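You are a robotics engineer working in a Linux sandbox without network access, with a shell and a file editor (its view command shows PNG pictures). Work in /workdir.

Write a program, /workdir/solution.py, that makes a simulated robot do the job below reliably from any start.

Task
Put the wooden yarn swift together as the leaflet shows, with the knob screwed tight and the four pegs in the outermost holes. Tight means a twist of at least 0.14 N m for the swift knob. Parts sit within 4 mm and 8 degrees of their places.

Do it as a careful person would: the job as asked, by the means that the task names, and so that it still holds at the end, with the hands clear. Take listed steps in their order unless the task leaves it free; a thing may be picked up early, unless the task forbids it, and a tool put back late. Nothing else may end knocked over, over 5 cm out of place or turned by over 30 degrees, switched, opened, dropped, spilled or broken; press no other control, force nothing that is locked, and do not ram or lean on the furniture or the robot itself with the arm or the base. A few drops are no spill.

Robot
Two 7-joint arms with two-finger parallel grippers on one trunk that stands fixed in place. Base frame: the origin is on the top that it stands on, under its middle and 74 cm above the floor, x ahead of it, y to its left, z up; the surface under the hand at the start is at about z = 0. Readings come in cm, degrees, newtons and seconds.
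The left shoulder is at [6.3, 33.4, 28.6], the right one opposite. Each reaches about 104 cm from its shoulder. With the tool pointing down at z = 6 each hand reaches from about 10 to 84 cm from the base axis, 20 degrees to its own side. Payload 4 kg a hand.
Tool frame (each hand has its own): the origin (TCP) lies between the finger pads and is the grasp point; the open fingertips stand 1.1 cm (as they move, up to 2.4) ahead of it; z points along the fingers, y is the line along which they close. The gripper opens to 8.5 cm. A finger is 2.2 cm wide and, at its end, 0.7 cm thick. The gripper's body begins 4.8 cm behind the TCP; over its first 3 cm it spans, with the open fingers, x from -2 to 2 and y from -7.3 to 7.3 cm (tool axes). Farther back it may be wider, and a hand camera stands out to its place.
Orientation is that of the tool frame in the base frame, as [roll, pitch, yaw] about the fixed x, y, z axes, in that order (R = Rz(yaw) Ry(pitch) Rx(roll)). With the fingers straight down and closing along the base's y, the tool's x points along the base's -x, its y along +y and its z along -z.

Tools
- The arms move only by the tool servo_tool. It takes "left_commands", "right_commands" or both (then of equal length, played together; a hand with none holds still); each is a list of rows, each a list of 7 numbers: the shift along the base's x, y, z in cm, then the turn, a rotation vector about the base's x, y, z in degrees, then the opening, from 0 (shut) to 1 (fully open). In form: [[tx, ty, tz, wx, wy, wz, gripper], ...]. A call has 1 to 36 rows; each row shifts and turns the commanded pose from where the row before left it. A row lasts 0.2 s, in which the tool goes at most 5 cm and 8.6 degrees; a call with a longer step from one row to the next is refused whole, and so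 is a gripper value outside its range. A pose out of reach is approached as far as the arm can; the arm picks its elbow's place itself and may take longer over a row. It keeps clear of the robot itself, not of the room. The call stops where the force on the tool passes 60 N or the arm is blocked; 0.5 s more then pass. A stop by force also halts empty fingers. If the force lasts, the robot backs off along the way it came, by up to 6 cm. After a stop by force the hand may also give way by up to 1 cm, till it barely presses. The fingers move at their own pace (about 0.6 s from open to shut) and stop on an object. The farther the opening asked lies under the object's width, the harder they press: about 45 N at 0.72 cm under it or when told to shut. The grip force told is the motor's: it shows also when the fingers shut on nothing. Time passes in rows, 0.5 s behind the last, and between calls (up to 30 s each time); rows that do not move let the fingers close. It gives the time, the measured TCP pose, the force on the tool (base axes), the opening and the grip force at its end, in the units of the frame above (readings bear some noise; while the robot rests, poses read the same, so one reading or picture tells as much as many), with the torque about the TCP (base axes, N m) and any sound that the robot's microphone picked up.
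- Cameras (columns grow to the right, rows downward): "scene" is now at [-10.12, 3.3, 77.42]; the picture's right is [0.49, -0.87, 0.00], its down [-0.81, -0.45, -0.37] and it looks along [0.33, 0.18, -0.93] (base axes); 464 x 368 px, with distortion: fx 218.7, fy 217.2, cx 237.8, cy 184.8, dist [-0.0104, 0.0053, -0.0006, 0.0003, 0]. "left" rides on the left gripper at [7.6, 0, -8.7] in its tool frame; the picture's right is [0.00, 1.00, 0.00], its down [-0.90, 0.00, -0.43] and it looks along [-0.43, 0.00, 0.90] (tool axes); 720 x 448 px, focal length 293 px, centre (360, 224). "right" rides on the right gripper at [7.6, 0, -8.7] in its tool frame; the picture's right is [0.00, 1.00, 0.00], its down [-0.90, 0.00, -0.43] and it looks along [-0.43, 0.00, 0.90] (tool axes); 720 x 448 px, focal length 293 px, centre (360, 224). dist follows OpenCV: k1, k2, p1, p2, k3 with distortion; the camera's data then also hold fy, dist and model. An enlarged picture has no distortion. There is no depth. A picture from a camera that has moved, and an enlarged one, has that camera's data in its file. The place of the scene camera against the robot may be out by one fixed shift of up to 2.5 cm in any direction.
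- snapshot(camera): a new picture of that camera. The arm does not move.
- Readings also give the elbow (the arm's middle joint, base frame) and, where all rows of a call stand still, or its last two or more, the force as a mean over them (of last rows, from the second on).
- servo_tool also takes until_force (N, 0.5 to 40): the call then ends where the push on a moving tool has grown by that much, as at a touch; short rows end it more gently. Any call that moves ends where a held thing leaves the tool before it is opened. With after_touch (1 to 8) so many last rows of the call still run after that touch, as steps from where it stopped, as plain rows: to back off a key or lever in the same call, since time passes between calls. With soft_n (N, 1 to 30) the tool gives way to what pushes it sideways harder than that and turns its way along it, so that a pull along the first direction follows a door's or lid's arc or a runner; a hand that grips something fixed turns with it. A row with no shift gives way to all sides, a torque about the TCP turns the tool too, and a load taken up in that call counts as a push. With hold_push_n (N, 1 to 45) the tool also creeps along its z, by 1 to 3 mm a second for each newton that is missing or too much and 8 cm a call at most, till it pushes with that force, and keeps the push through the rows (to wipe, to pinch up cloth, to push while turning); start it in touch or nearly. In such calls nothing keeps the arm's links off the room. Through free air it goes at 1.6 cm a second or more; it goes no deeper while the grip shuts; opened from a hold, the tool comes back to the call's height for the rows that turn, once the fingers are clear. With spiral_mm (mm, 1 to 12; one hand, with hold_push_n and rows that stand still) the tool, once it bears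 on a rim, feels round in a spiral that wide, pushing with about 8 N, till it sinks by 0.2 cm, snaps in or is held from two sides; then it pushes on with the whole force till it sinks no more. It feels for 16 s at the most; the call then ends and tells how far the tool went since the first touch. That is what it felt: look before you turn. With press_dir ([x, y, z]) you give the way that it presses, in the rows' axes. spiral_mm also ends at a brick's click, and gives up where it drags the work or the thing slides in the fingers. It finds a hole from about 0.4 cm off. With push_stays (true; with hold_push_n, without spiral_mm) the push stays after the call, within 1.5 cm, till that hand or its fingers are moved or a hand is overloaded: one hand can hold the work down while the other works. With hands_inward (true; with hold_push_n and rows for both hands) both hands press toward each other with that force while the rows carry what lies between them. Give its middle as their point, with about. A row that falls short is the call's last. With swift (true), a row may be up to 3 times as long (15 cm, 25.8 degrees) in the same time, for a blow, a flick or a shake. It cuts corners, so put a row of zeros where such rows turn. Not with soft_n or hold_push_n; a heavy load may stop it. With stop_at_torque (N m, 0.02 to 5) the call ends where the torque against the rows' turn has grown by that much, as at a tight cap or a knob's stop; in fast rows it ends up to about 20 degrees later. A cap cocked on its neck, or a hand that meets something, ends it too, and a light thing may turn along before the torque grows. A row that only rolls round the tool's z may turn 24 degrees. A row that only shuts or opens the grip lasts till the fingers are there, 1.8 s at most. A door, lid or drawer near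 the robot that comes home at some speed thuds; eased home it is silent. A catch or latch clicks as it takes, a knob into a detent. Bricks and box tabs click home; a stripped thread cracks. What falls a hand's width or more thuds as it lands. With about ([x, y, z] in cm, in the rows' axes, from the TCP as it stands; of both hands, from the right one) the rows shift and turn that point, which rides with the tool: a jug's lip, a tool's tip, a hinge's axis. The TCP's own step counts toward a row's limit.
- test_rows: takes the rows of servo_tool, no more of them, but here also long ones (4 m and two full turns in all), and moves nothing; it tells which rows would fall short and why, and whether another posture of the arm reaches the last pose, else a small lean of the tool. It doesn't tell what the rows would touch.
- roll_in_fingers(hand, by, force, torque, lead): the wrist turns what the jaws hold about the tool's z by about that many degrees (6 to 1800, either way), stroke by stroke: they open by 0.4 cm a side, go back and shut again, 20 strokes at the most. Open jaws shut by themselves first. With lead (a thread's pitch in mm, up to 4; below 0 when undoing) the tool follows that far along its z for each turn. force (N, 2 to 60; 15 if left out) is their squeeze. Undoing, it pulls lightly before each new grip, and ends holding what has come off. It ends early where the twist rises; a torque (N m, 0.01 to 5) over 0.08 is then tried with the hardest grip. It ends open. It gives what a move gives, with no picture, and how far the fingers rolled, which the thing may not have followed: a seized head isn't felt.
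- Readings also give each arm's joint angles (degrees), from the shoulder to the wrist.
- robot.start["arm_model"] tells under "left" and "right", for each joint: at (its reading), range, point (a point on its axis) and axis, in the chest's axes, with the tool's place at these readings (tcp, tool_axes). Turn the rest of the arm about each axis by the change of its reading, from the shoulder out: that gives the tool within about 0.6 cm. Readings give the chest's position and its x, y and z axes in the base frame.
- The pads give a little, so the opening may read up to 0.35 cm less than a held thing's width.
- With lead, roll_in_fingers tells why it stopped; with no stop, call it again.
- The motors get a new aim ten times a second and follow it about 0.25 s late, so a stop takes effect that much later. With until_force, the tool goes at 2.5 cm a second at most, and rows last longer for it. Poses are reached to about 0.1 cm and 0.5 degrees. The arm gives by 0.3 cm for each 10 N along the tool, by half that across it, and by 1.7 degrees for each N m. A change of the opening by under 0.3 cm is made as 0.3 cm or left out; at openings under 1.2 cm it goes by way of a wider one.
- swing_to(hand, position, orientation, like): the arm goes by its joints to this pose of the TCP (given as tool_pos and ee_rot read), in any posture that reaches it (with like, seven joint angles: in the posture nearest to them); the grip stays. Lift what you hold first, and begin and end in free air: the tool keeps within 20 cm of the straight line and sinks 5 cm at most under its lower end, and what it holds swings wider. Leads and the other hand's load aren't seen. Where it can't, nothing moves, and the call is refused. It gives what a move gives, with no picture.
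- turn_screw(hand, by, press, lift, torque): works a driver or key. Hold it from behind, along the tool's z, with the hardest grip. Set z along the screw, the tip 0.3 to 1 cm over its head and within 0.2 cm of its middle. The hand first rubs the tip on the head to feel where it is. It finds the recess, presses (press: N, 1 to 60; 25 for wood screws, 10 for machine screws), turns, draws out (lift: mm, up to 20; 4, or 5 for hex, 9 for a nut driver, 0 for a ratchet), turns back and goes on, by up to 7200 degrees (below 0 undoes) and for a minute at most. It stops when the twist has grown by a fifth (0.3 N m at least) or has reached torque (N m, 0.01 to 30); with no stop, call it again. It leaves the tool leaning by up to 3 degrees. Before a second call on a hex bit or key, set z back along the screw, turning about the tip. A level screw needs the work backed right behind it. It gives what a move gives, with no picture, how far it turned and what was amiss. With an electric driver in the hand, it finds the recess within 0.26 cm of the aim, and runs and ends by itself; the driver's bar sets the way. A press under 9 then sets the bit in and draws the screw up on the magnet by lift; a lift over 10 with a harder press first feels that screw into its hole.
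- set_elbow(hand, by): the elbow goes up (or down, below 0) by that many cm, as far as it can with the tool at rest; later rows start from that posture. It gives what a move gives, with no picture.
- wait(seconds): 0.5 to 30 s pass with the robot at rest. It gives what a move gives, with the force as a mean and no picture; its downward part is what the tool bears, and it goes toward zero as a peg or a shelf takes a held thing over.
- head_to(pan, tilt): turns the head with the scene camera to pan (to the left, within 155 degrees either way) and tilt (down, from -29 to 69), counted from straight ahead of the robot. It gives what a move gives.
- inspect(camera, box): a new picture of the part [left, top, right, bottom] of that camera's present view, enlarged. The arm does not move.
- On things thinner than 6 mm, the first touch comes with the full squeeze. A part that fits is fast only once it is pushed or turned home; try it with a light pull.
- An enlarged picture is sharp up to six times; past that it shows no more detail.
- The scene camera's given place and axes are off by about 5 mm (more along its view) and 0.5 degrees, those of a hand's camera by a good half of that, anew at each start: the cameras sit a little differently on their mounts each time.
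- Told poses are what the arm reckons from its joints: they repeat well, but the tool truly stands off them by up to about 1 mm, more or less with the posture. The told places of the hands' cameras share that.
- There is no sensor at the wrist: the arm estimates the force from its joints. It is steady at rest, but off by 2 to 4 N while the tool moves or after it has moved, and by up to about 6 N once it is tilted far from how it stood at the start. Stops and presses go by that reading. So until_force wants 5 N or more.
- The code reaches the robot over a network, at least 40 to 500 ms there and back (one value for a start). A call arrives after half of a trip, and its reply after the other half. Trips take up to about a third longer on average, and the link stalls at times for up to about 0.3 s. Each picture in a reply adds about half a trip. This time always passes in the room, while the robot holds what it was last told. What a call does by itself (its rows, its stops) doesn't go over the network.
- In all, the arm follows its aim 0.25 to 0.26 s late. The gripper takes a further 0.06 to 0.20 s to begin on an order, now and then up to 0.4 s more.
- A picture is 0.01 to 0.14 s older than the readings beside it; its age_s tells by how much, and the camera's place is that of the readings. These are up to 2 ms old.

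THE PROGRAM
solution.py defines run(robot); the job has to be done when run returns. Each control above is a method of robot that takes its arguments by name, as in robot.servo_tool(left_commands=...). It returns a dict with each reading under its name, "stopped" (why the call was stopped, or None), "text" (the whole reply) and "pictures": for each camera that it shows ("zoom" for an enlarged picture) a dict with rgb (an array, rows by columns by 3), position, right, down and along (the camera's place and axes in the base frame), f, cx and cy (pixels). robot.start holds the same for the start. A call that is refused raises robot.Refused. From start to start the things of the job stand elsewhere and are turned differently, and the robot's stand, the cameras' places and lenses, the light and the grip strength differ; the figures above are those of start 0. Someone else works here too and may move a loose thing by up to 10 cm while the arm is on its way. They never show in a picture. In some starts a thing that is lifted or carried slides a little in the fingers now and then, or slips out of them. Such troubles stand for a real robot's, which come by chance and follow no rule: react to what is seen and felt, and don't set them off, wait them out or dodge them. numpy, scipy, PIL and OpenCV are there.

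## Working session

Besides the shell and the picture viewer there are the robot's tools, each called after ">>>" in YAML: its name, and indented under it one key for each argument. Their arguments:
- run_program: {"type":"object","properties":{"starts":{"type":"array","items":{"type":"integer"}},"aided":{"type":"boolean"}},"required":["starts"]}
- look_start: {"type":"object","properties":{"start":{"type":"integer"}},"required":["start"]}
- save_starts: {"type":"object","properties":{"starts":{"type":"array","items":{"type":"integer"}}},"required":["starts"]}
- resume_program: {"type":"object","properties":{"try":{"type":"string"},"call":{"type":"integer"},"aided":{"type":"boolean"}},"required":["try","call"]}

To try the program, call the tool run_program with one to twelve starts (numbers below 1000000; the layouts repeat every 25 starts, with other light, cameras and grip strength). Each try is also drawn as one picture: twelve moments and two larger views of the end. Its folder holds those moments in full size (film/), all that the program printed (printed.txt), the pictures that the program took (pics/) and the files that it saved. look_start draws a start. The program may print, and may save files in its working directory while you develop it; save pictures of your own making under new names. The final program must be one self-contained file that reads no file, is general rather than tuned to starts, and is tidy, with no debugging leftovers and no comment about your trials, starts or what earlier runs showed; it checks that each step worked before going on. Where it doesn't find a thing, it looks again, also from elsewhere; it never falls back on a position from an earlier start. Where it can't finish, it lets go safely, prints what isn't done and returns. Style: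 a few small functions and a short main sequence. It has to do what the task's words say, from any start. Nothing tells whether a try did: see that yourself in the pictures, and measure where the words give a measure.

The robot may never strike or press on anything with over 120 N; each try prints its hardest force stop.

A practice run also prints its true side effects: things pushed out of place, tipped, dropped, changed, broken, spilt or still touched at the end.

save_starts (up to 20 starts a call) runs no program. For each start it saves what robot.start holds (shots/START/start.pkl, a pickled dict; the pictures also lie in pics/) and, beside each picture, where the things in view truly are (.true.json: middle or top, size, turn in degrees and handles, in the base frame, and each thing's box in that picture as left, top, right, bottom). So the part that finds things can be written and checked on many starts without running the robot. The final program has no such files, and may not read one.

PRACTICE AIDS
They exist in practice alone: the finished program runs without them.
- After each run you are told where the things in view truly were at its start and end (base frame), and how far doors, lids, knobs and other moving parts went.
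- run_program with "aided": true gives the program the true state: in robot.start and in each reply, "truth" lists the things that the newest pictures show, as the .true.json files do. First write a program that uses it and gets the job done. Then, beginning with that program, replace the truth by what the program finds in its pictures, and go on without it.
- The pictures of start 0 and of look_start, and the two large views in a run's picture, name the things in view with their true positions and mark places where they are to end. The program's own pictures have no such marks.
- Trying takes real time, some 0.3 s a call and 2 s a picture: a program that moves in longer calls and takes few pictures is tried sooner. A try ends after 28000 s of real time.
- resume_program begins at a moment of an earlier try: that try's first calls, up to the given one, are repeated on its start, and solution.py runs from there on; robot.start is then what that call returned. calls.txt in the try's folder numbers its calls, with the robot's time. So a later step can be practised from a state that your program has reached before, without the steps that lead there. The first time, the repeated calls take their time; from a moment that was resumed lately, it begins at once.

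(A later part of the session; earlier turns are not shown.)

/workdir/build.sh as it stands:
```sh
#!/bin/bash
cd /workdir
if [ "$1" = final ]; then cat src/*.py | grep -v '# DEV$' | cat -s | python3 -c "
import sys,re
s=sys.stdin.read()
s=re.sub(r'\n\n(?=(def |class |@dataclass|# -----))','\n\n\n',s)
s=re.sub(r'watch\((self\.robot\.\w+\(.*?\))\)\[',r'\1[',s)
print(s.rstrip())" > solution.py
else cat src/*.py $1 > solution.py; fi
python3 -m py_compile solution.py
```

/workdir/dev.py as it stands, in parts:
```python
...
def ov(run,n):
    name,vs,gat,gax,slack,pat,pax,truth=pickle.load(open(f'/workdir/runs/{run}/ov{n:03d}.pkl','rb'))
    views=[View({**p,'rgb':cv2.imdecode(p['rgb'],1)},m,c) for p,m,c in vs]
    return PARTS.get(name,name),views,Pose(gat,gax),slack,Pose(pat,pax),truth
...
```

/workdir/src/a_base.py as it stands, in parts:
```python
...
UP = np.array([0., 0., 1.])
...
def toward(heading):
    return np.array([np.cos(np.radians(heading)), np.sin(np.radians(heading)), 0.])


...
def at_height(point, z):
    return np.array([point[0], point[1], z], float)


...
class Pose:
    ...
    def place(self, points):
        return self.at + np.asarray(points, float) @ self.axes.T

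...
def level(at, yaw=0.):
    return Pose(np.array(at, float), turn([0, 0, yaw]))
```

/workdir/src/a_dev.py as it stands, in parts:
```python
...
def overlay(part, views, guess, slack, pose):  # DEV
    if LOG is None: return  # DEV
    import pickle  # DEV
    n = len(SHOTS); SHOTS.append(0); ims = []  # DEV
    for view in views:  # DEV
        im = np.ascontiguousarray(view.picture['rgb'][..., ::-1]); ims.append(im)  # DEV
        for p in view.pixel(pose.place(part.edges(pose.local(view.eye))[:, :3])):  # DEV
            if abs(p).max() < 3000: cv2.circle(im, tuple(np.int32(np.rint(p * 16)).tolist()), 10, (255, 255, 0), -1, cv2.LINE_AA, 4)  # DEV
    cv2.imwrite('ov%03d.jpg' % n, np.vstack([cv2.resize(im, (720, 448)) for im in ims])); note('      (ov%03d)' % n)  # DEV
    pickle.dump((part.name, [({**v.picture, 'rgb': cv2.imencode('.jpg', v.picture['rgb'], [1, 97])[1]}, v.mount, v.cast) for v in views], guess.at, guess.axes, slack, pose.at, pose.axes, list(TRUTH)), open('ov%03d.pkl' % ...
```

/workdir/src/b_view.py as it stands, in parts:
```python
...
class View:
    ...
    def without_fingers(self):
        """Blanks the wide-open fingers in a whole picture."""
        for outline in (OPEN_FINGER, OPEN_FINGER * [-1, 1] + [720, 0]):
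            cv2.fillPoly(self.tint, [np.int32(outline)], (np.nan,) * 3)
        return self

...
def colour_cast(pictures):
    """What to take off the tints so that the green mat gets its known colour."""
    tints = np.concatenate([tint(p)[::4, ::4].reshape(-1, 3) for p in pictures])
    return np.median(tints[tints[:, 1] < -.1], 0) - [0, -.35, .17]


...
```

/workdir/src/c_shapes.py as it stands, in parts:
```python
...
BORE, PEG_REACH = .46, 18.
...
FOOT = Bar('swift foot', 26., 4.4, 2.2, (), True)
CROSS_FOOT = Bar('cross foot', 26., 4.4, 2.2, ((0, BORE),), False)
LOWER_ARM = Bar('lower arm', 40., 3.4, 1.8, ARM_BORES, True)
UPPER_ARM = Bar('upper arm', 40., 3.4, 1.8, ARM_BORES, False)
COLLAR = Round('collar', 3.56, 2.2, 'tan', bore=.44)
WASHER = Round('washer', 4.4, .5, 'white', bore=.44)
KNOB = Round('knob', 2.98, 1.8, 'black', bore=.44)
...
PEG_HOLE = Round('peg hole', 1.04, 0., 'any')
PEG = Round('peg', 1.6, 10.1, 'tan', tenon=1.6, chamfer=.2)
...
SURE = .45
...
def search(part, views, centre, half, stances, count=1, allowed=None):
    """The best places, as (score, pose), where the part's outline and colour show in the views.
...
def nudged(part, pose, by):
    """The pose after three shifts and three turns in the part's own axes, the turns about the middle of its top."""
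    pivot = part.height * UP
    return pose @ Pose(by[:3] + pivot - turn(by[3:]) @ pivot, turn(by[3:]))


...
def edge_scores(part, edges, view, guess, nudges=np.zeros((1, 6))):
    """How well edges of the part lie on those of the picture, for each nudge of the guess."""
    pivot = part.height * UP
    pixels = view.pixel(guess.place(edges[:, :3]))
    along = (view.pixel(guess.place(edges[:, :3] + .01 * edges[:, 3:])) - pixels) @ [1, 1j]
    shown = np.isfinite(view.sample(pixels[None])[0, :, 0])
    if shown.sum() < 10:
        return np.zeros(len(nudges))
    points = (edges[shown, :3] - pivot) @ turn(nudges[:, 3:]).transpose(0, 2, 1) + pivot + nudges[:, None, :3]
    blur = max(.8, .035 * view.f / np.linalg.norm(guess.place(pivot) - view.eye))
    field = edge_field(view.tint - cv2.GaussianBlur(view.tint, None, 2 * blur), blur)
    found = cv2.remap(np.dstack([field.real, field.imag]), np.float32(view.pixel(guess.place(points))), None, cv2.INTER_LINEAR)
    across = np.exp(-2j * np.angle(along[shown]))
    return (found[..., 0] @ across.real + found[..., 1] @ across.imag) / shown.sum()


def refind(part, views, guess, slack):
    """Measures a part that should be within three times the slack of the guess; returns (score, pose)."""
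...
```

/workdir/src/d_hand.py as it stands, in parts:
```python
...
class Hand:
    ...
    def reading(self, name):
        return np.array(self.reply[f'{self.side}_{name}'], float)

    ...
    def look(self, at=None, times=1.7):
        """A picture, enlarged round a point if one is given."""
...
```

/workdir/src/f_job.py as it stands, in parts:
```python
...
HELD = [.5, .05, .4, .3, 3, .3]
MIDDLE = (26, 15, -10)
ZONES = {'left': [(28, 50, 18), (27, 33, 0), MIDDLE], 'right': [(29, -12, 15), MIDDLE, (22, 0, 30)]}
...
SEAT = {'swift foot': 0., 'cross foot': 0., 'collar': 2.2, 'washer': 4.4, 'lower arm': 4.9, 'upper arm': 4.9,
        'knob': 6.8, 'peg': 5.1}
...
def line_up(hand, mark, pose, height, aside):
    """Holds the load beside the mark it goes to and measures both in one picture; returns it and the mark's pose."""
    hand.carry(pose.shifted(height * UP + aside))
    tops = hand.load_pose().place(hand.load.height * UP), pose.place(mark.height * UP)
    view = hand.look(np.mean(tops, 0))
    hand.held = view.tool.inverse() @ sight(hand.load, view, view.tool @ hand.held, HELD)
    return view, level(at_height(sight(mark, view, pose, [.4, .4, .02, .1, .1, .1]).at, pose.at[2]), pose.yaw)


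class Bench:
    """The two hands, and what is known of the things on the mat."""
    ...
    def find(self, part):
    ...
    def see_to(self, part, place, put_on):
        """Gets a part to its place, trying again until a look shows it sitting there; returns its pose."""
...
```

```bash
cd /workdir; cat > t1.py <<'E'
from dev import *
import glob,os,time,dev
dev.tell=lambda *a:None
out=[];t0=time.time(); rng=np.random.default_rng(1)
S=[.2,.05,.6,.3,1.5,.3]
for run in ['026_start1','026_start4','026_start5','022_start12','023_start12']:
  for f in sorted(glob.glob(f'runs/{run}/ov*.pkl')):
    n=int(f[-7:-4]); part,views,guess,slack,pose,truth=ov(run,n)
    if part is PEG and guess.at[2]>6 and len(views)==1:
        ts=[t for t in truth if 'peg' in t['name'] and 'centre' in t]
        t=min(ts,key=lambda t:np.linalg.norm(guess.place(5*UP)-t['centre']))
        if t['tilt']>0: continue
        s0,p0=refind(PEG,views,guess,S); r=[]
        for k in range(10):
            g=nudged(PEG,p0,np.array([rng.uniform(-.3,.3),0,rng.uniform(-.4,1.3),0,rng.uniform(-2.5,2.5),0]))
            s,p=refind(PEG,views,g,S); r.append(10*np.linalg.norm((p.at-p0.at)[:2]))
        print(run,n,'%.2f'%s0,p0.place(5.05*UP)-t['centre'],'%.1f'%p0.tilt,np.round(r,1))
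E
python3 t1.py
```

```text
026_start1 65 0.82 [-0.05  0.11  0.11] 0.3 [0.1 0.1 0.1 0.1 0.1 0.1 0.1 0.1 0.1 0.1]
026_start1 77 0.83 [-0.05  0.09  0.13] 0.1 [0.1 0.1 0.1 0.1 0.1 0.1 0.1 0.1 0.1 0.1]
026_start1 99 0.84 [-0.03  0.11  0.06] 0.3 [0.1 0.1 0.1 0.1 0.1 0.2 0.1 0.1 0.1 0.1]
026_start4 56 0.83 [-0.08  0.05  0.13] 0.3 [0.2 0.1 0.1 0.1 0.1 0.1 0.2 0.1 0.2 0.1]
026_start4 77 0.82 [-0.15  0.05  0.19] 0.2 [0.1 0.1 0.  0.  0.  0.  0.  0.  0.  0. ]
026_start4 98 0.77 [-0.08  0.07  0.16] 0.0 [0.1 0.  0.1 0.1 0.1 0.2 0.2 0.1 0.1 0.2]
026_start4 114 0.82 [-0.11  0.06  0.17] 0.3 [0.  0.1 0.  0.1 0.1 0.  0.1 0.1 0.  0.1]
026_start5 66 0.81 [-0.06  0.12 -0.02] 0.2 [0.2 0.  0.1 0.  0.1 0.  0.1 0.  0.  0. ]
026_start5 88 0.81 [-0.06  0.13 -0.  ] 0.5 [0.1 0.1 0.1 0.1 0.1 0.1 0.1 0.1 0.1 0. ]
026_start5 105 0.78 [-0.08  0.08  0.06] 0.3 [0.1 0.1 0.  0.  0.  0.1 0.  0.1 0.  0.1]
026_start5 126 0.78 [-0.14  0.17 -0.  ] 0.2 [0.1 0.1 0.  0.1 0.  0.  0.1 0.1 0.  0.1]
022_start12 0 0.90 [0.01 0.17 0.11] 0.2 [0.  0.  0.  0.  0.  0.  0.1 0.  0.  0. ]
022_start12 3 0.89 [ 0.    0.15 -0.01] 0.3 [0. 0. 0. 0. 0. 0. 0. 0. 0. 0.]
022_start12 6 0.89 [0.08 0.1  0.05] 0.4 [0.2 0.1 0.1 0.3 0.2 0.2 0.2 0.1 0.3 0.1]
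```

```bash
cd /workdir; cat > reg.py <<'E'
from dev import *
import glob,os,time,dev,collections,sys
dev.tell=lambda *a:None
sc=collections.defaultdict(list)
for run in sys.argv[1:]:
  log=open(f'runs/{run}/log.txt').read().split('\n')
  for f in sorted(glob.glob(f'runs/{run}/ov*.pkl')):
    n=int(f[-7:-4]); part,views,guess,slack,pose,truth=ov(run,n)
    if part is PEG and guess.at[2]>4 or part is PEG_HOLE and n%5: continue
    old=[log[i-1] for i,l in enumerate(log) if '(ov%03d)'%n in l][0]; s0=float(re.search(r'tilt \S+ (\S+)',old)[1])
    if len(views)>1:
        for v in views: v.without_fingers()
    s,p=refind(part,views,guess,slack); d=np.linalg.norm((p.at-pose.at)[:2]); sc[part.name,len(views)].append((s0,s))
    if (d>.06 or (s>SURE)!=(s0>SURE)) and max(s,s0)>SURE: print(run,n,part.name,len(views),'%.2f -> %.2f'%(s0,s),p.at-pose.at,old[old.find('|'):][:60])
for k,v in sc.items(): print(k,len(v),np.percentile(v,[10,50],axis=0).T.ravel())
E
time python3 reg.py 026_start1 026_start4 026_start5 026_start6
```

```text
026_start1 29 washer 1 0.62 -> 0.51 [-0.1  -0.06  0.  ] | true [10.1, -20.5, 3.2] yaw -82.0 tilt 0 z [2.9, 3.4]
026_start1 50 knob 1 0.67 -> 0.52 [-0.03 -0.09 -0.  ] | true [14.2, -12.3, 3.0] yaw -82.0 tilt 0 z [2.1, 3.9]
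026_start1 54 upper arm 2 0.65 -> 0.56 [-0.07 -0.    0.  ] | true [17.5, 15.6, 5.8] yaw -93.0 tilt 0 z [4.9, 6.7]
026_start1 63 peg 2 0.52 -> 0.44 [ 0.   -0.01  0.  ] | true [20.0, -10.9, 5.6] yaw -82.0 tilt 0 z [0.5, 10.6]
026_start1 64 peg 1 0.52 -> 0.44 [0.06 0.06 0.  ] | true [26.6, -18.1, 5.6] yaw -82.0 tilt 0 z [0.5, 10.6]
026_start1 70 peg hole 1 0.50 -> 0.43 [0.   0.01 0.  ]  
026_start4 0 swift foot 2 0.77 -> 0.57 [-0.06 -0.19 -0.  ] | true [15.6, 14.3, 3.9] yaw -82.0 tilt 0 z [0.0, 7.8]
026_start4 25 washer 1 0.60 -> 0.55 [0.1  0.03 0.  ]  
026_start4 105 peg hole 1 0.47 -> 0.40 [1.59 0.01 0.  ]  
026_start5 3 cross foot 2 0.77 -> 0.59 [ 0.   -0.11 -0.  ] | true [19.4, 46.1, 1.9] yaw -3.0 tilt 180 z [0.8, 3.0]
026_start5 14 peg 2 0.54 -> 0.42 [-0.01 -0.    0.  ] | true [19.3, -19.2, 5.6] yaw -82.0 tilt 0 z [0.5, 10.6]
026_start5 30 peg 2 0.54 -> 0.43 [-0.    0.02  0.  ] | true [19.3, -19.2, 5.6] yaw -82.0 tilt 0 z [0.5, 10.6]
026_start5 53 peg 2 0.56 -> 0.45 [ 0. -0.  0.] | true [19.3, -19.2, 5.6] yaw -81.0 tilt 0 z [0.5, 10.6]
026_start5 56 knob 1 0.65 -> 0.44 [ 0. -0. -0.] | true [29.5, 4.0, 0.9] yaw -41.0 tilt 0 z [0.0, 1.8]
026_start5 64 peg 2 0.56 -> 0.44 [-0. -0. -0.] | true [19.3, -19.2, 5.6] yaw -81.0 tilt 0 z [0.5, 10.6]
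026_start6 2 swift foot 2 0.71 -> 0.55 [-0.03  0.12 -0.  ] | true [17.9, 15.5, 3.9] yaw -90.0 tilt 0 z [0.0, 7.8]
026_start6 26 peg 2 0.69 -> 0.54 [0.03 0.05 0.  ] | true [19.7, -20.8, 5.6] yaw -95.0 tilt 0 z [0.5, 10.6]
026_start6 38 washer 1 0.59 -> 0.53 [ 0.11 -0.08  0.  ] | true [8.5, -19.8, 3.2] yaw -91.0 tilt 0 z [2.9, 3.4]
('swift foot', 2) 8 [0.71 0.74 0.55 0.58]
('swift foot', 1) 8 [0.79 0.81 0.61 0.68]
('cross foot', 2) 15 [0.25 0.76 0.19 0.58]
('cross foot', 1) 8 [0.91 0.94 0.77 0.86]
('stud', 1) 26 [0.5  0.92 0.52 0.84]
('peg', 2) 103 [0.54 0.62 0.46 0.54]
('collar', 2) 21 [0.13 0.22 0.06 0.16]
('collar', 1) 9 [0.77 0.84 0.66 0.81]
('washer', 2) 13 [0.17 0.67 0.15 0.51]
('washer', 1) 10 [0.59 0.74 0.53 0.71]
('lower arm', 2) 12 [0.76 0.81 0.65 0.7 ]
('lower arm', 1) 12 [0.79 0.85 0.74 0.78]
('upper arm', 2) 15 [0.65 0.72 0.55 0.63]
('upper arm', 1) 8 [0.8  0.9  0.72 0.85]
('knob', 2) 14 [0.15 0.66 0.16 0.5 ]
('knob', 1) 10 [0.67 0.72 0.51 0.55]
('peg', 1) 12 [0.55 0.62 0.45 0.49]
('peg hole', 1) 14 [0.64 0.98 0.56 0.9 ]
real	4m36.963s
user	4m37.068s
sys	0m38.074s
```

```bash
cd /workdir; sed -i 's/edge_field(view.tint - cv2.GaussianBlur(view.tint, None, 2 \* blur), blur)/edge_field(view.tint, blur)/' src/c_shapes.py; python3 t1.py
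```

```text
026_start1 65 0.82 [-0.05  0.11  0.11] 0.3 [0.1 0.1 0.1 0.2 0.1 0.1 0.1 0.1 0.1 0.1]
026_start1 77 0.85 [-0.05  0.09  0.13] 0.1 [0.1 0.1 0.1 0.1 0.1 0.1 0.1 0.1 0.1 0.1]
026_start1 99 0.86 [-0.03  0.11  0.06] 0.3 [0.1 0.1 0.2 0.1 0.1 0.2 0.1 0.1 0.1 0.1]
026_start4 56 0.81 [-0.08  0.05  0.12] 0.3 [0.2 0.1 0.1 0.1 0.1 0.1 0.2 0.1 0.2 0.1]
026_start4 77 0.82 [-0.15  0.05  0.19] 0.2 [0. 0. 0. 0. 0. 0. 0. 0. 0. 0.]
026_start4 98 0.78 [-0.08  0.08  0.16] 0.1 [0.1 0.1 0.1 0.1 0.1 0.1 0.2 0.1 0.2 0.1]
026_start4 114 0.82 [-0.11  0.06  0.17] 0.3 [0.1 0.1 0.  0.1 0.1 0.1 0.1 0.1 0.  0.1]
026_start5 66 0.80 [-0.06  0.12 -0.02] 0.2 [0.2 0.  0.1 0.  0.1 0.1 0.1 0.  0.  0. ]
026_start5 88 0.81 [-0.06  0.13 -0.  ] 0.5 [0.1 0.1 0.1 0.1 0.1 0.1 0.1 0.1 0.1 0.1]
026_start5 105 0.77 [-0.08  0.08  0.06] 0.3 [0.  0.  0.  0.1 0.  0.  0.  0.  0.  0. ]
026_start5 126 0.78 [-0.14  0.18 -0.  ] 0.2 [0.1 0.1 0.  0.1 0.1 0.1 0.1 0.1 0.1 0.1]
022_start12 0 0.88 [0.01 0.17 0.11] 0.2 [0. 0. 0. 0. 0. 0. 0. 0. 0. 0.]
022_start12 3 0.88 [ 0.01  0.15 -0.01] 0.3 [0. 0. 0. 0. 0. 0. 0. 0. 0. 0.]
022_start12 6 0.86 [0.07 0.1  0.05] 0.4 [0.1 0.1 0.1 0.3 0.2 0.2 0.2 0.1 0.2 0.1]
```

```bash
cd /workdir; grep -v "^      \." runs/024_start12/log.txt | head -32 | cut -c1-120; grep -n -E " 6(1|2)[0-9]\.[0-9]" runs/026_start4/calls.txt | cut -c1-150 | head
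```

```text
arrive [-0.3  0.7  0.5] [-0.27 -0.27 -0.2 ] tip [0.1 0.3]
still [-0.5  0.6  0.5] [-0.13 -0.28 -0.22] tip [-0.1  0.4]
still [-0.5  0.6  0.5] [-0.13 -0.28 -0.22] tip [-0.1  0.4]
still [-0.4  0.6  0.5] [-0.13 -0.28 -0.22] tip [-0.   0.4]
[0, 0, -1] [-0.4  0.4  0.1] [-0.13 -0.28 -0.22] tip [-0.   0.2]
[0, 0, -1] [-0.4  0.3  0. ] [-0.13 -0.28 -0.22] tip [-0.   0.1]
[0, 0, -1] [-0.6 -0.1  0.4] [-0.21 -0.2  -0.22] tip [-0.3 -0.4]
[0.1, 0, 0] [-0.8  0.3  0.1] [-0.21 -0.2  -0.22] tip [-0.5  0. ]
[0.1, 0, 0] [-0.3 -0.3  0.1] [-0.13 -0.28 -0.22] tip [ 0.1 -0.5]
[0.1, 0, 0] [-0.6  0.3  0. ] [-0.13 -0.28 -0.22] tip [-0.2  0.1]
[0.1, 0, 0] [-0.8  0.7  0. ] [-0.13 -0.28 -0.22] tip [-0.4  0.5]
[-0.1, 0, 0] [-0.7  0.   0. ] [-0.13 -0.28 -0.22] tip [-0.3 -0.2]
[-0.1, 0, 0] [-0.6 -0.3 -0.2] [-0.13 -0.28 -0.22] tip [-0.2 -0.5]
[-0.1, 0, 0] [-0.2 -0.2  0. ] [-0.13 -0.28 -0.22] tip [ 0.2 -0.4]
[-0.1, 0, 0] [-0.6  0.3  0.1] [-0.13 -0.28 -0.22] tip [-0.2  0.1]
[0, 0.1, 0] [-0.2  0.4  0.2] [-0.21 -0.2  -0.22] tip [0.1 0.1]
[0, 0.1, 0] [-0.9  0.5  0.2] [-0.13 -0.28 -0.22] tip [-0.5  0.3]
[0, 0.1, 0] [-0.1  1.   0.2] [-0.13 -0.28 -0.22] tip [0.3 0.8]
[0, 0.1, 0] [-0.1 -0.2 -0.1] [-0.13 -0.28 -0.22] tip [ 0.3 -0.4]
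[0, -0.1, 0] [-0.1  0.8  0. ] [-0.13 -0.28 -0.22] tip [0.3 0.6]
[0, -0.1, 0] [-0.7  0.3 -0.1] [-0.13 -0.28 -0.22] tip [-0.3  0.1]
[0, -0.1, 0] [-0.1  0.3 -0.2] [-0.13 -0.28 -0.22] tip [0.3 0.1]
[0, -0.1, 0] [-0.6  0.   0.1] [-0.13 -0.28 -0.22] tip [-0.2 -0.2]
[0, 0, -0.3] [-0.6  0.2 -0.3] [-0.13 -0.28 -0.22] tip [-0.2  0. ]
[0, 0, -0.3] [-0.5  0.3  0. ] [-0.21 -0.2  -0.22] tip [-0.2  0. ]
[0, 0, -0.3] [-0.8  0.3 -0.2] [-0.21 -0.2  -0.22] tip [-0.5  0. ]
[0, 0, -0.3] [-0.6  0.2 -0.3] [-0.13 -0.28 -0.22] tip [-0.2  0. ]
[0, 0, 0.3] [-0.6  0.1 -0.4] [-0.13 -0.28 -0.22] tip [-0.2 -0.1]
[0, 0, 0.3] [-0.5  0.2 -0.3] [-0.13 -0.28 -0.22] tip [-0.1  0. ]
arrive [-1.   0.  -0.2] [-0.2  -0.34 -0.2 ] tip [-0.5 -0.3]
still [-0.7  0.3 -0.2] [-0.21 -0.2  -0.22] tip [-0.4  0. ]
still [-0.7  0.3 -0.1] [-0.13 -0.28 -0.22] tip [-0.3  0.1]
222:222 611.3 s swing_to
223:223 613.6 s servo_tool
224:224 613.8 s snapshot
225:225 615.6 s servo_tool
226:226 615.9 s snapshot
227:227 622.7 s servo_tool
228:228 624.6 s swing_to
229:229 626.3 s servo_tool
230:230 626.5 s snapshot
231:231 628.3 s servo_tool
```

```bash
cd /workdir; cat > mkres.py <<'E'
# usage: mkres.py RUN LINE_REGEX -> prints STATE for resume.py (state as of the first log line that matches)
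import sys,re,numpy as np
run,upto=sys.argv[1],sys.argv[2]
L=open(f'runs/{run}/log.txt').read().split('\n')
L=L[:[i for i,l in enumerate(L) if re.search(upto,l)][0]]
vec=lambda s:[float(x) for x in s.split()]
S={'fitted':[]}; cur=None; last={}
for l in L+['== end']:
    m=re.match(r'(left|right) mount \[(.*?)\]',l)
    if m: S[m[1]]=vec(m[2])
    m=re.match(r'found leaflet \[(.*?)\] yaw (\S+)',l)
    if m: S['leaflet']=(vec(m[1]),float(m[2]))
    m=re.match(r'   refind ([a-z ]+) \[(.*?)\] yaw (\S+)',l)
    if m: last[m[1]]=(vec(m[2]),float(m[3]))
    if l=='NOT SEATED': cur=None
    if l.startswith('== '):
        if cur: S['fitted'].append((cur,*last[cur]))
        if cur=='knob': S['arms']=last['upper arm']
        cur=l[3:]
print('STATE =',S)
E
cat > resume.py <<'E'

def resume(robot):
    robot.start = robot.wait(seconds=.5)
    b = Bench(robot)
    parts = {p.name: p for p in (FOOT, CROSS_FOOT, LOWER_ARM, UPPER_ARM, COLLAR, WASHER, KNOB, PEG)}
    for h in (b.left, b.right):
        h.opening = 0 if h.reading('gripper_force') > 10 else float(h.reading('width'))
        h.mount = np.array(STATE[h.side]); h.cast = colour_cast([h.look().picture])
    b.leaflet = level(*STATE['leaflet'])
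    b.fitted = [(parts[n], level(at, yaw)) for n, at, yaw in STATE['fitted']]
    if b.fitted: b.foot = level(at_height([p for q, p in b.fitted if q is not PEG][-1].at, 0), b.fitted[0][1].yaw)
    if 'arms' in STATE: b.arms = level(*STATE['arms'])
    return b
def text(r): return ' | '.join(l for l in r['text'].split('\n') if not l.startswith(('left_', 'chest', 'head', 'right_elbow', 'right_joint', 'truth')))[:900]
E
cat > res.sh <<'E'
#!/bin/bash
cd /workdir; (python3 mkres.py "$1" "$2"; cat resume.py exp.py) > e.py; head -1 e.py; ./build.sh e.py
E
chmod +x res.sh
python3 - <<'E'
p='/workdir/src/f_job.py'; s=open(p).read()
s=s.replace("MIDDLE = (26","HELD_PEG = [.2, .05, .6, .3, 1.5, .3]\nMIDDLE = (26")
s=s.replace("view.tool @ hand.held, HELD)","view.tool @ hand.held, HELD_PEG if hand.load is PEG else HELD)")
open(p,'w').write(s)
E
cat > exp.py <<'E'

def run(robot):
    bench = resume(robot)
    bench.right.clear_height = 20.5
    for angle in 90, 180, 0, -90:
        bench.see_to(PEG, level(at_height(bench.arms.place(PEG_REACH * toward(angle)), SEAT['peg'])), bench.insert_peg)
E
./res.sh 026_start4 "== peg"
```

```text
STATE = {'fitted': [('swift foot', [17.84, 15.6, 0.0], -89.9), ('cross foot', [18.08, 15.25, 0.15], -0.2), ('collar', [17.92, 15.41, 2.58], -89.9), ('washer', [17.85, 15.42, 4.79], -89.9), ('lower arm', [17.98, 15.24, 4.95], -90.0), ('upper arm', [17.91, 15.17, 5.08], -0.0), ('knob', [17.34, 15.4, 7.06], -89.9)], 'left': [0.04, 0.05, -0.07, -0.06, -0.11, -0.25], 'right': [0.14, 0.06, -0.27, 0.0, 0.02, 0.2], 'leaflet': ([40.4, 17.4, 0.0], -5.0), 'arms': ([17.31, 15.36, 5.24], -3.4)}
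```

>>> resume_program:
  try: "026_start4"
  call: 228
  aided: true

```text
start 4: the program crashed; ended at 668 s after 29 calls; force stops 0; side effects: none; picture: runs/027_start4/film.png
truly, at the start (base frame, cm): swift foot middle [15.6, 14.3, 3.9], turned -82.0 degrees; cross foot middle [18.1, 44.8, 1.9], turned 5.0 degrees; swift arm middle [17.4, 51.7, 1.7], turned 5.0 degrees; swift arm middle [16.8, 58.3, 1.7], turned 5.0 degrees; wooden collar middle [8.6, -10.6, 3.2], turned -87.0 degrees; nylon washer middle [10.0, -18.5, 3.2], turned -87.0 degrees; yarn peg middle [21.1, -9.9, 5.6], turned -87.0 degrees; yarn peg middle [26.6, -9.6, 5.6], turned -87.0 degrees; yarn peg middle [21.5, -17.9, 5.6], turned -87.0 degrees; yarn peg middle [27.0, -17.6, 5.6], turned -87.0 degrees; swift knob middle [15.1, -10.7, 3.0], turned -87.0 degrees; yarn swift leaflet middle [49.5, 15.7, 13.3], turned -95.0 degrees; peg rack board middle [17.3, -14.1, 1.5], turned -87.0 degrees; long parts board middle [17.5, 51.3, 0.4], turned -85.0 degrees
truly, at the end (base frame, cm): swift foot middle [17.4, 15.4, 3.9], turned -94.0 degrees; cross foot middle [17.4, 15.4, 1.1], turned -4.0 degrees; swift arm middle [17.4, 15.4, 5.8], turned -93.0 degrees; swift arm middle [17.4, 15.3, 5.8], turned -3.0 degrees; yarn peg middle [21.0, -9.9, 5.6], turned -87.0 degrees; yarn peg middle [26.4, -9.6, 5.6], turned -87.0 degrees; yarn peg middle [18.4, 33.3, 10.1], turned 177.0 degrees; yarn peg middle [26.9, -17.6, 5.6], turned -87.0 degrees; swift knob middle [17.4, 15.4, 7.7], turned 1.0 degrees; long parts board middle [17.5, 51.3, 0.4], turned -85.0 degrees; yarn swift leaflet middle [49.5, 15.7, 13.3], turned -95.0 degrees
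Traceback (most recent call last):
  File "solution.py", line 1015, in run
    bench.see_to(PEG, level(at_height(bench.arms.place(PEG_REACH * toward(angle)), SEAT['peg'])), bench.insert_peg)
    ~~~~~~~~~~~~^^^^^^^^^^^^^^^^^^^^^^^^^^^^^^^^^^^^^^^^^^^^^^^^^^^^^^^^^^^^^^^^^^^^^^^^^^^^^^^^^^^^^^^^^^^^^^^^^^^
  File "solution.py", line 976, in see_to
    pose = self.look_at_place(part, place)
  File "solution.py", line 944, in look_at_place
    score, pose = refind(part, views, place, slack)
                  ~~~~~~^^^^^^^^^^^^^^^^^^^^^^^^^^^
  File "solution.py", line 465, in refind
    nudges, starts = nudges[np.argsort(-scores(guess, nudges))], [np.zeros(6)]
                                        ~~~~~~^^^^^^^^^^^^^^^
  File "solution.py", line 460, in scores
    return np.mean([edge_scores(part, part.edges(pose.local(v.eye)), v, pose, *nudges) for v in views], 0)
                    ~~~~~~~~~~~^^^^^^^^^^^^^^^^^^^^^^^^^^^^^^^^^^^^^^^^^^^^^^^^^^^^^^^
  File "solution.py", line 452, in edge_scores
    found = cv2.remap(np.dstack([field.real, field.imag]), np.float32(view.pixel(guess.place(points))), None, cv2.INTER_LINEAR)
cv2.error: OpenCV(4.12.0) /io/opencv/modules/imgproc/src/imgwarp.cpp:1713: error: (-215:Assertion failed) dst.cols < SHRT_MAX && dst.rows < SHRT_MAX && src.cols < SHRT_MAX && src.rows < SHRT_MAX in function 'remap'
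```

```bash
cd /workdir; ls runs | tail -3; grep -n "default_rng" src/c_shapes.py; grep -v "(ov" runs/027_start4/log.txt | cut -c1-200 | tail -22
```

```text
026_start5
026_start6
027_start4
246:    nudges = np.random.default_rng(0).normal(0, 1.5, (1500 * loose.sum() ** 2, 6)) * slack * loose
   grip peg heading 35 lean 15
      . r servo 637.0 [ 21.52 -17.79  13.49] q [ -9.  38. -74. 127.  33.  61. 128.] F [-0.5  1.5 -1.4] w 3.44 
   refind peg [ 21.45 -17.82   0.5 ] yaw 35.0 tilt 0.0 0.5 [0.11 0.08 0.  ] | true [21.4, -17.9, 5.6] yaw -87.0 tilt 0 z [0.5, 10.6]
      . r servo 638.6 [ 21.75 -17.64  12.99] q [ -9.  38. -73. 127.  34.  60. 128.] F [-0.6  1.4  0.7] w 3.44 
      . r servo 641.0 [ 21.75 -17.67   8.98] q [ -4.  43. -66. 130.  41.  54. 123.] F [-0.1  0.6 -0.3] w 3.44 
      . r servo 642.2 [ 21.76 -17.68   8.99] q [ -4.  42. -66. 130.  41.  54. 123.] F [-0.1  0.8 -0.4] w 1.6 
      . r servo 643.5 [ 21.75 -17.7   11.49] q [ -7.  40. -71. 129.  36.  58. 126.] F [-0.8  0.6 -1.8] w 1.6 
      . r servo 648.8 [19.48 31.35 18.19] q [ 58.  50. -34.  62.  18.  62.  34.] F [-0.2  1.7 -1.7] w 1.6 
      . r servo 649.7 [19.5  31.3  16.71] q [ 58.  51. -33.  63.  18.  60.  34.] F [0.  0.6 0.8] w 1.6 
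   refind peg [19.27 31.64  8.34] yaw -60.1 tilt 0.2 0.83 [-0.02  0.04  0.15] | true [19.4, 31.6, 13.2] yaw 178.0 tilt 0 z [8.2, 18.3]
   refind peg hole [18.41 33.34  6.7 ] yaw -60.0 tilt 0.0 0.98 [ 0.03  0.02 -0.  ] 
      . r servo 652.5 [18.51 32.95 15.98] q [ 61.  53. -33.  60.  18.  61.  33.] F [ 0.4  1.  -1.7] w 1.6 
      . r servo 653.3 [18.56 32.95 15.41] q [ 60.  53. -33.  61.  18.  60.  34.] F [0.7 1.2 0.1] w 1.6 
   peg aim error [-0.25  0.04]
      . r servo 658.8 [18.65 33.   12.61] q [ 60.  55. -32.  63.  19.  56.  34.] F [0.2 2.1 1.1] w 1.6 
   peg depth 4.27 [0.45 0.6 ]
      . r servo 660.1 [18.54 32.96 13.36] q [ 60.  54. -32.  62.  19.  57.  34.] F [ 0.9  1.6 -0.9] w 1.6 
      . r servo 661.2 [18.55 32.97 13.35] q [ 60.  54. -32.  62.  19.  57.  34.] F [ 1.2  1.6 -1.2] w 3.44 
      . r servo 662.3 [18.53 32.95 17.35] q [ 60.  52. -33.  59.  18.  62.  34.] F [ 0.1  1.8 -1.5] w 3.44 
      . r servo 663.1 [18.57 32.98 20.45] q [ 61.  51. -33.  56.  17.  67.  34.] F [-0.3 -0.1 -1.4] w 3.44 
      . r servo 666.0 [21.84 19.95 23.03] q [ 39.  47. -50.  69.  15.  74.  79.] F [ 0.1  1.1 -1. ] w 8.48 
      . r servo 668.0 [24.84 27.98 22.99] q [ 50.  57. -46.  43.  18.  87.  81.] F [ 0.3  1.2 -2. ] w 8.48 
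```

```bash
cd /workdir; sed -i 's/(1500 \* loose.sum() \*\* 2, 6)/(1500 * min(loose.sum(), 4) ** 2, 6)/' src/c_shapes.py; ./res.sh 026_start4 "== peg" >/dev/null
```

```text
(no output)
```

>>> resume_program:
  try: "026_start4"
  call: 228
  aided: true

```text
start 4: the program ran to its end; ended at 809 s after 115 calls; force stops 0; side effects: none; picture: runs/028_start4/film.png
truly, at the start (base frame, cm): swift foot middle [15.6, 14.3, 3.9], turned -82.0 degrees; cross foot middle [18.1, 44.8, 1.9], turned 5.0 degrees; swift arm middle [17.4, 51.7, 1.7], turned 5.0 degrees; swift arm middle [16.8, 58.3, 1.7], turned 5.0 degrees; wooden collar middle [8.6, -10.6, 3.2], turned -87.0 degrees; nylon washer middle [10.0, -18.5, 3.2], turned -87.0 degrees; yarn peg middle [21.1, -9.9, 5.6], turned -87.0 degrees; yarn peg middle [26.6, -9.6, 5.6], turned -87.0 degrees; yarn peg middle [21.5, -17.9, 5.6], turned -87.0 degrees; yarn peg middle [27.0, -17.6, 5.6], turned -87.0 degrees; swift knob middle [15.1, -10.7, 3.0], turned -87.0 degrees; yarn swift leaflet middle [49.5, 15.7, 13.3], turned -95.0 degrees; peg rack board middle [17.3, -14.1, 1.5], turned -87.0 degrees; long parts board middle [17.5, 51.3, 0.4], turned -85.0 degrees
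truly, at the end (base frame, cm): swift foot middle [17.4, 15.4, 3.9], turned -94.0 degrees; cross foot middle [17.4, 15.4, 1.1], turned -4.0 degrees; swift arm middle [17.3, 15.4, 5.8], turned -94.0 degrees; swift arm middle [17.3, 15.4, 5.8], turned -4.0 degrees; wooden collar middle [17.4, 15.4, 3.3], turned -146.0 degrees; yarn peg middle [16.2, -2.5, 10.1], turned -102.0 degrees; yarn peg middle [18.5, 33.4, 10.1], turned 162.0 degrees; yarn peg middle [35.3, 14.3, 10.1], turned -108.0 degrees; yarn peg middle [-0.7, 16.6, 10.1], turned -103.0 degrees; swift knob middle [17.4, 15.4, 7.7], turned 1.0 degrees; long parts board middle [17.5, 51.3, 0.4], turned -85.0 degrees; peg rack board middle [17.2, -14.1, 1.5], turned -87.0 degrees; yellow t-shirt middle [52.1, -42.2, -0.1], its own corners (two of the hem, then the upper outer ends) [[29.0, -25.8, 0.2], [29.0, -59.2, 0.2], [63.4, -60.4, -8.7], [63.6, -17.3, 0.3]], the middle of its top edge [72.4, -42.5, 0.2], 100% lying open
```

```bash
cd /workdir; cat > dig.sh <<'E'
#!/bin/bash
grep -E "^==|TROUBLE|NOT SEATED|pecks|^   left |peg (aim|depth)|   roll|knob touch|   grip |unreach${2:+|$2}" /workdir/runs/$1/log.txt | cut -c1-${3:-170}
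E
chmod +x dig.sh; ./dig.sh 028_start4 'refind peg .*, 1[0-9]\.[0-9]\] yaw'
```

```text
== peg
   grip peg heading 45 lean 15
   refind peg [19.36 31.6   8.11] yaw -59.9 tilt 0.3 0.79 [ 0.05 -0.01 -0.04] | true [19.5, 31.6, 13.0] yaw 165.0 tilt 0 z [7.9, 18.0]
   peg aim error [-0.14  0.62]
   peg depth 4.31 [-0.62  0.6 ]
   refind peg [18.27 33.29  5.21] yaw 0.0 tilt 0.0 0.79 [-0.11 -0.04  0.11] | true [18.4, 33.3, 10.1] yaw 165.0 tilt 0 z [5.1, 15.2]
== peg
   grip peg heading 45 lean 15
   refind peg [ 1.07 17.34  8.33] yaw 29.8 tilt 0.5 0.88 [ 0.04 -0.04  0.22] | true [1.2, 17.4, 13.2] yaw -102.0 tilt 1 z [8.1, 18.3]
   peg aim error [-0.32 -0.38]
   peg depth 4.33 [ 0.12 -0.13]
   refind peg [-0.66 16.5   5.15] yaw -0.0 tilt 0.2 0.93 [0.   0.07 0.05] | true [-0.6, 16.5, 10.1] yaw -109.0 tilt 0 z [5.1, 15.2]
== peg
   grip peg heading 45 lean 15
   refind peg [36.94 15.31  8.25] yaw 30.1 tilt 0.1 0.84 [-0.05  0.03  0.09] | true [37.1, 15.3, 13.1] yaw -104.0 tilt 0 z [8.1, 18.2]
   peg aim error [-0.74 -0.46]
   peg depth 4.24 [-0.01  0.86]
   refind peg [35.16 14.26  5.07] yaw 0.0 tilt 0.3 0.83 [-0.12 -0.04 -0.03] | true [35.3, 14.3, 10.1] yaw -108.0 tilt 0 z [5.1, 15.2]
== peg
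   grip peg heading 45 lean 15
   refind peg [17.91 -1.51  8.38] yaw 29.8 tilt 0.4 0.85 [0.   0.01 0.24] | true [18.0, -1.5, 13.2] yaw -102.0 tilt 0 z [8.2, 18.3]
   peg aim error [ 0.19 -0.12]
   peg depth 4.30 [-0.53 -0.24]
   refind peg [16.06 -2.54  5.06] yaw 0.0 tilt 0.2 0.86 [-0.19  0.07 -0.04] | true [16.2, -2.5, 10.1] yaw -102.0 tilt 0 z [5.1, 15.2]
```

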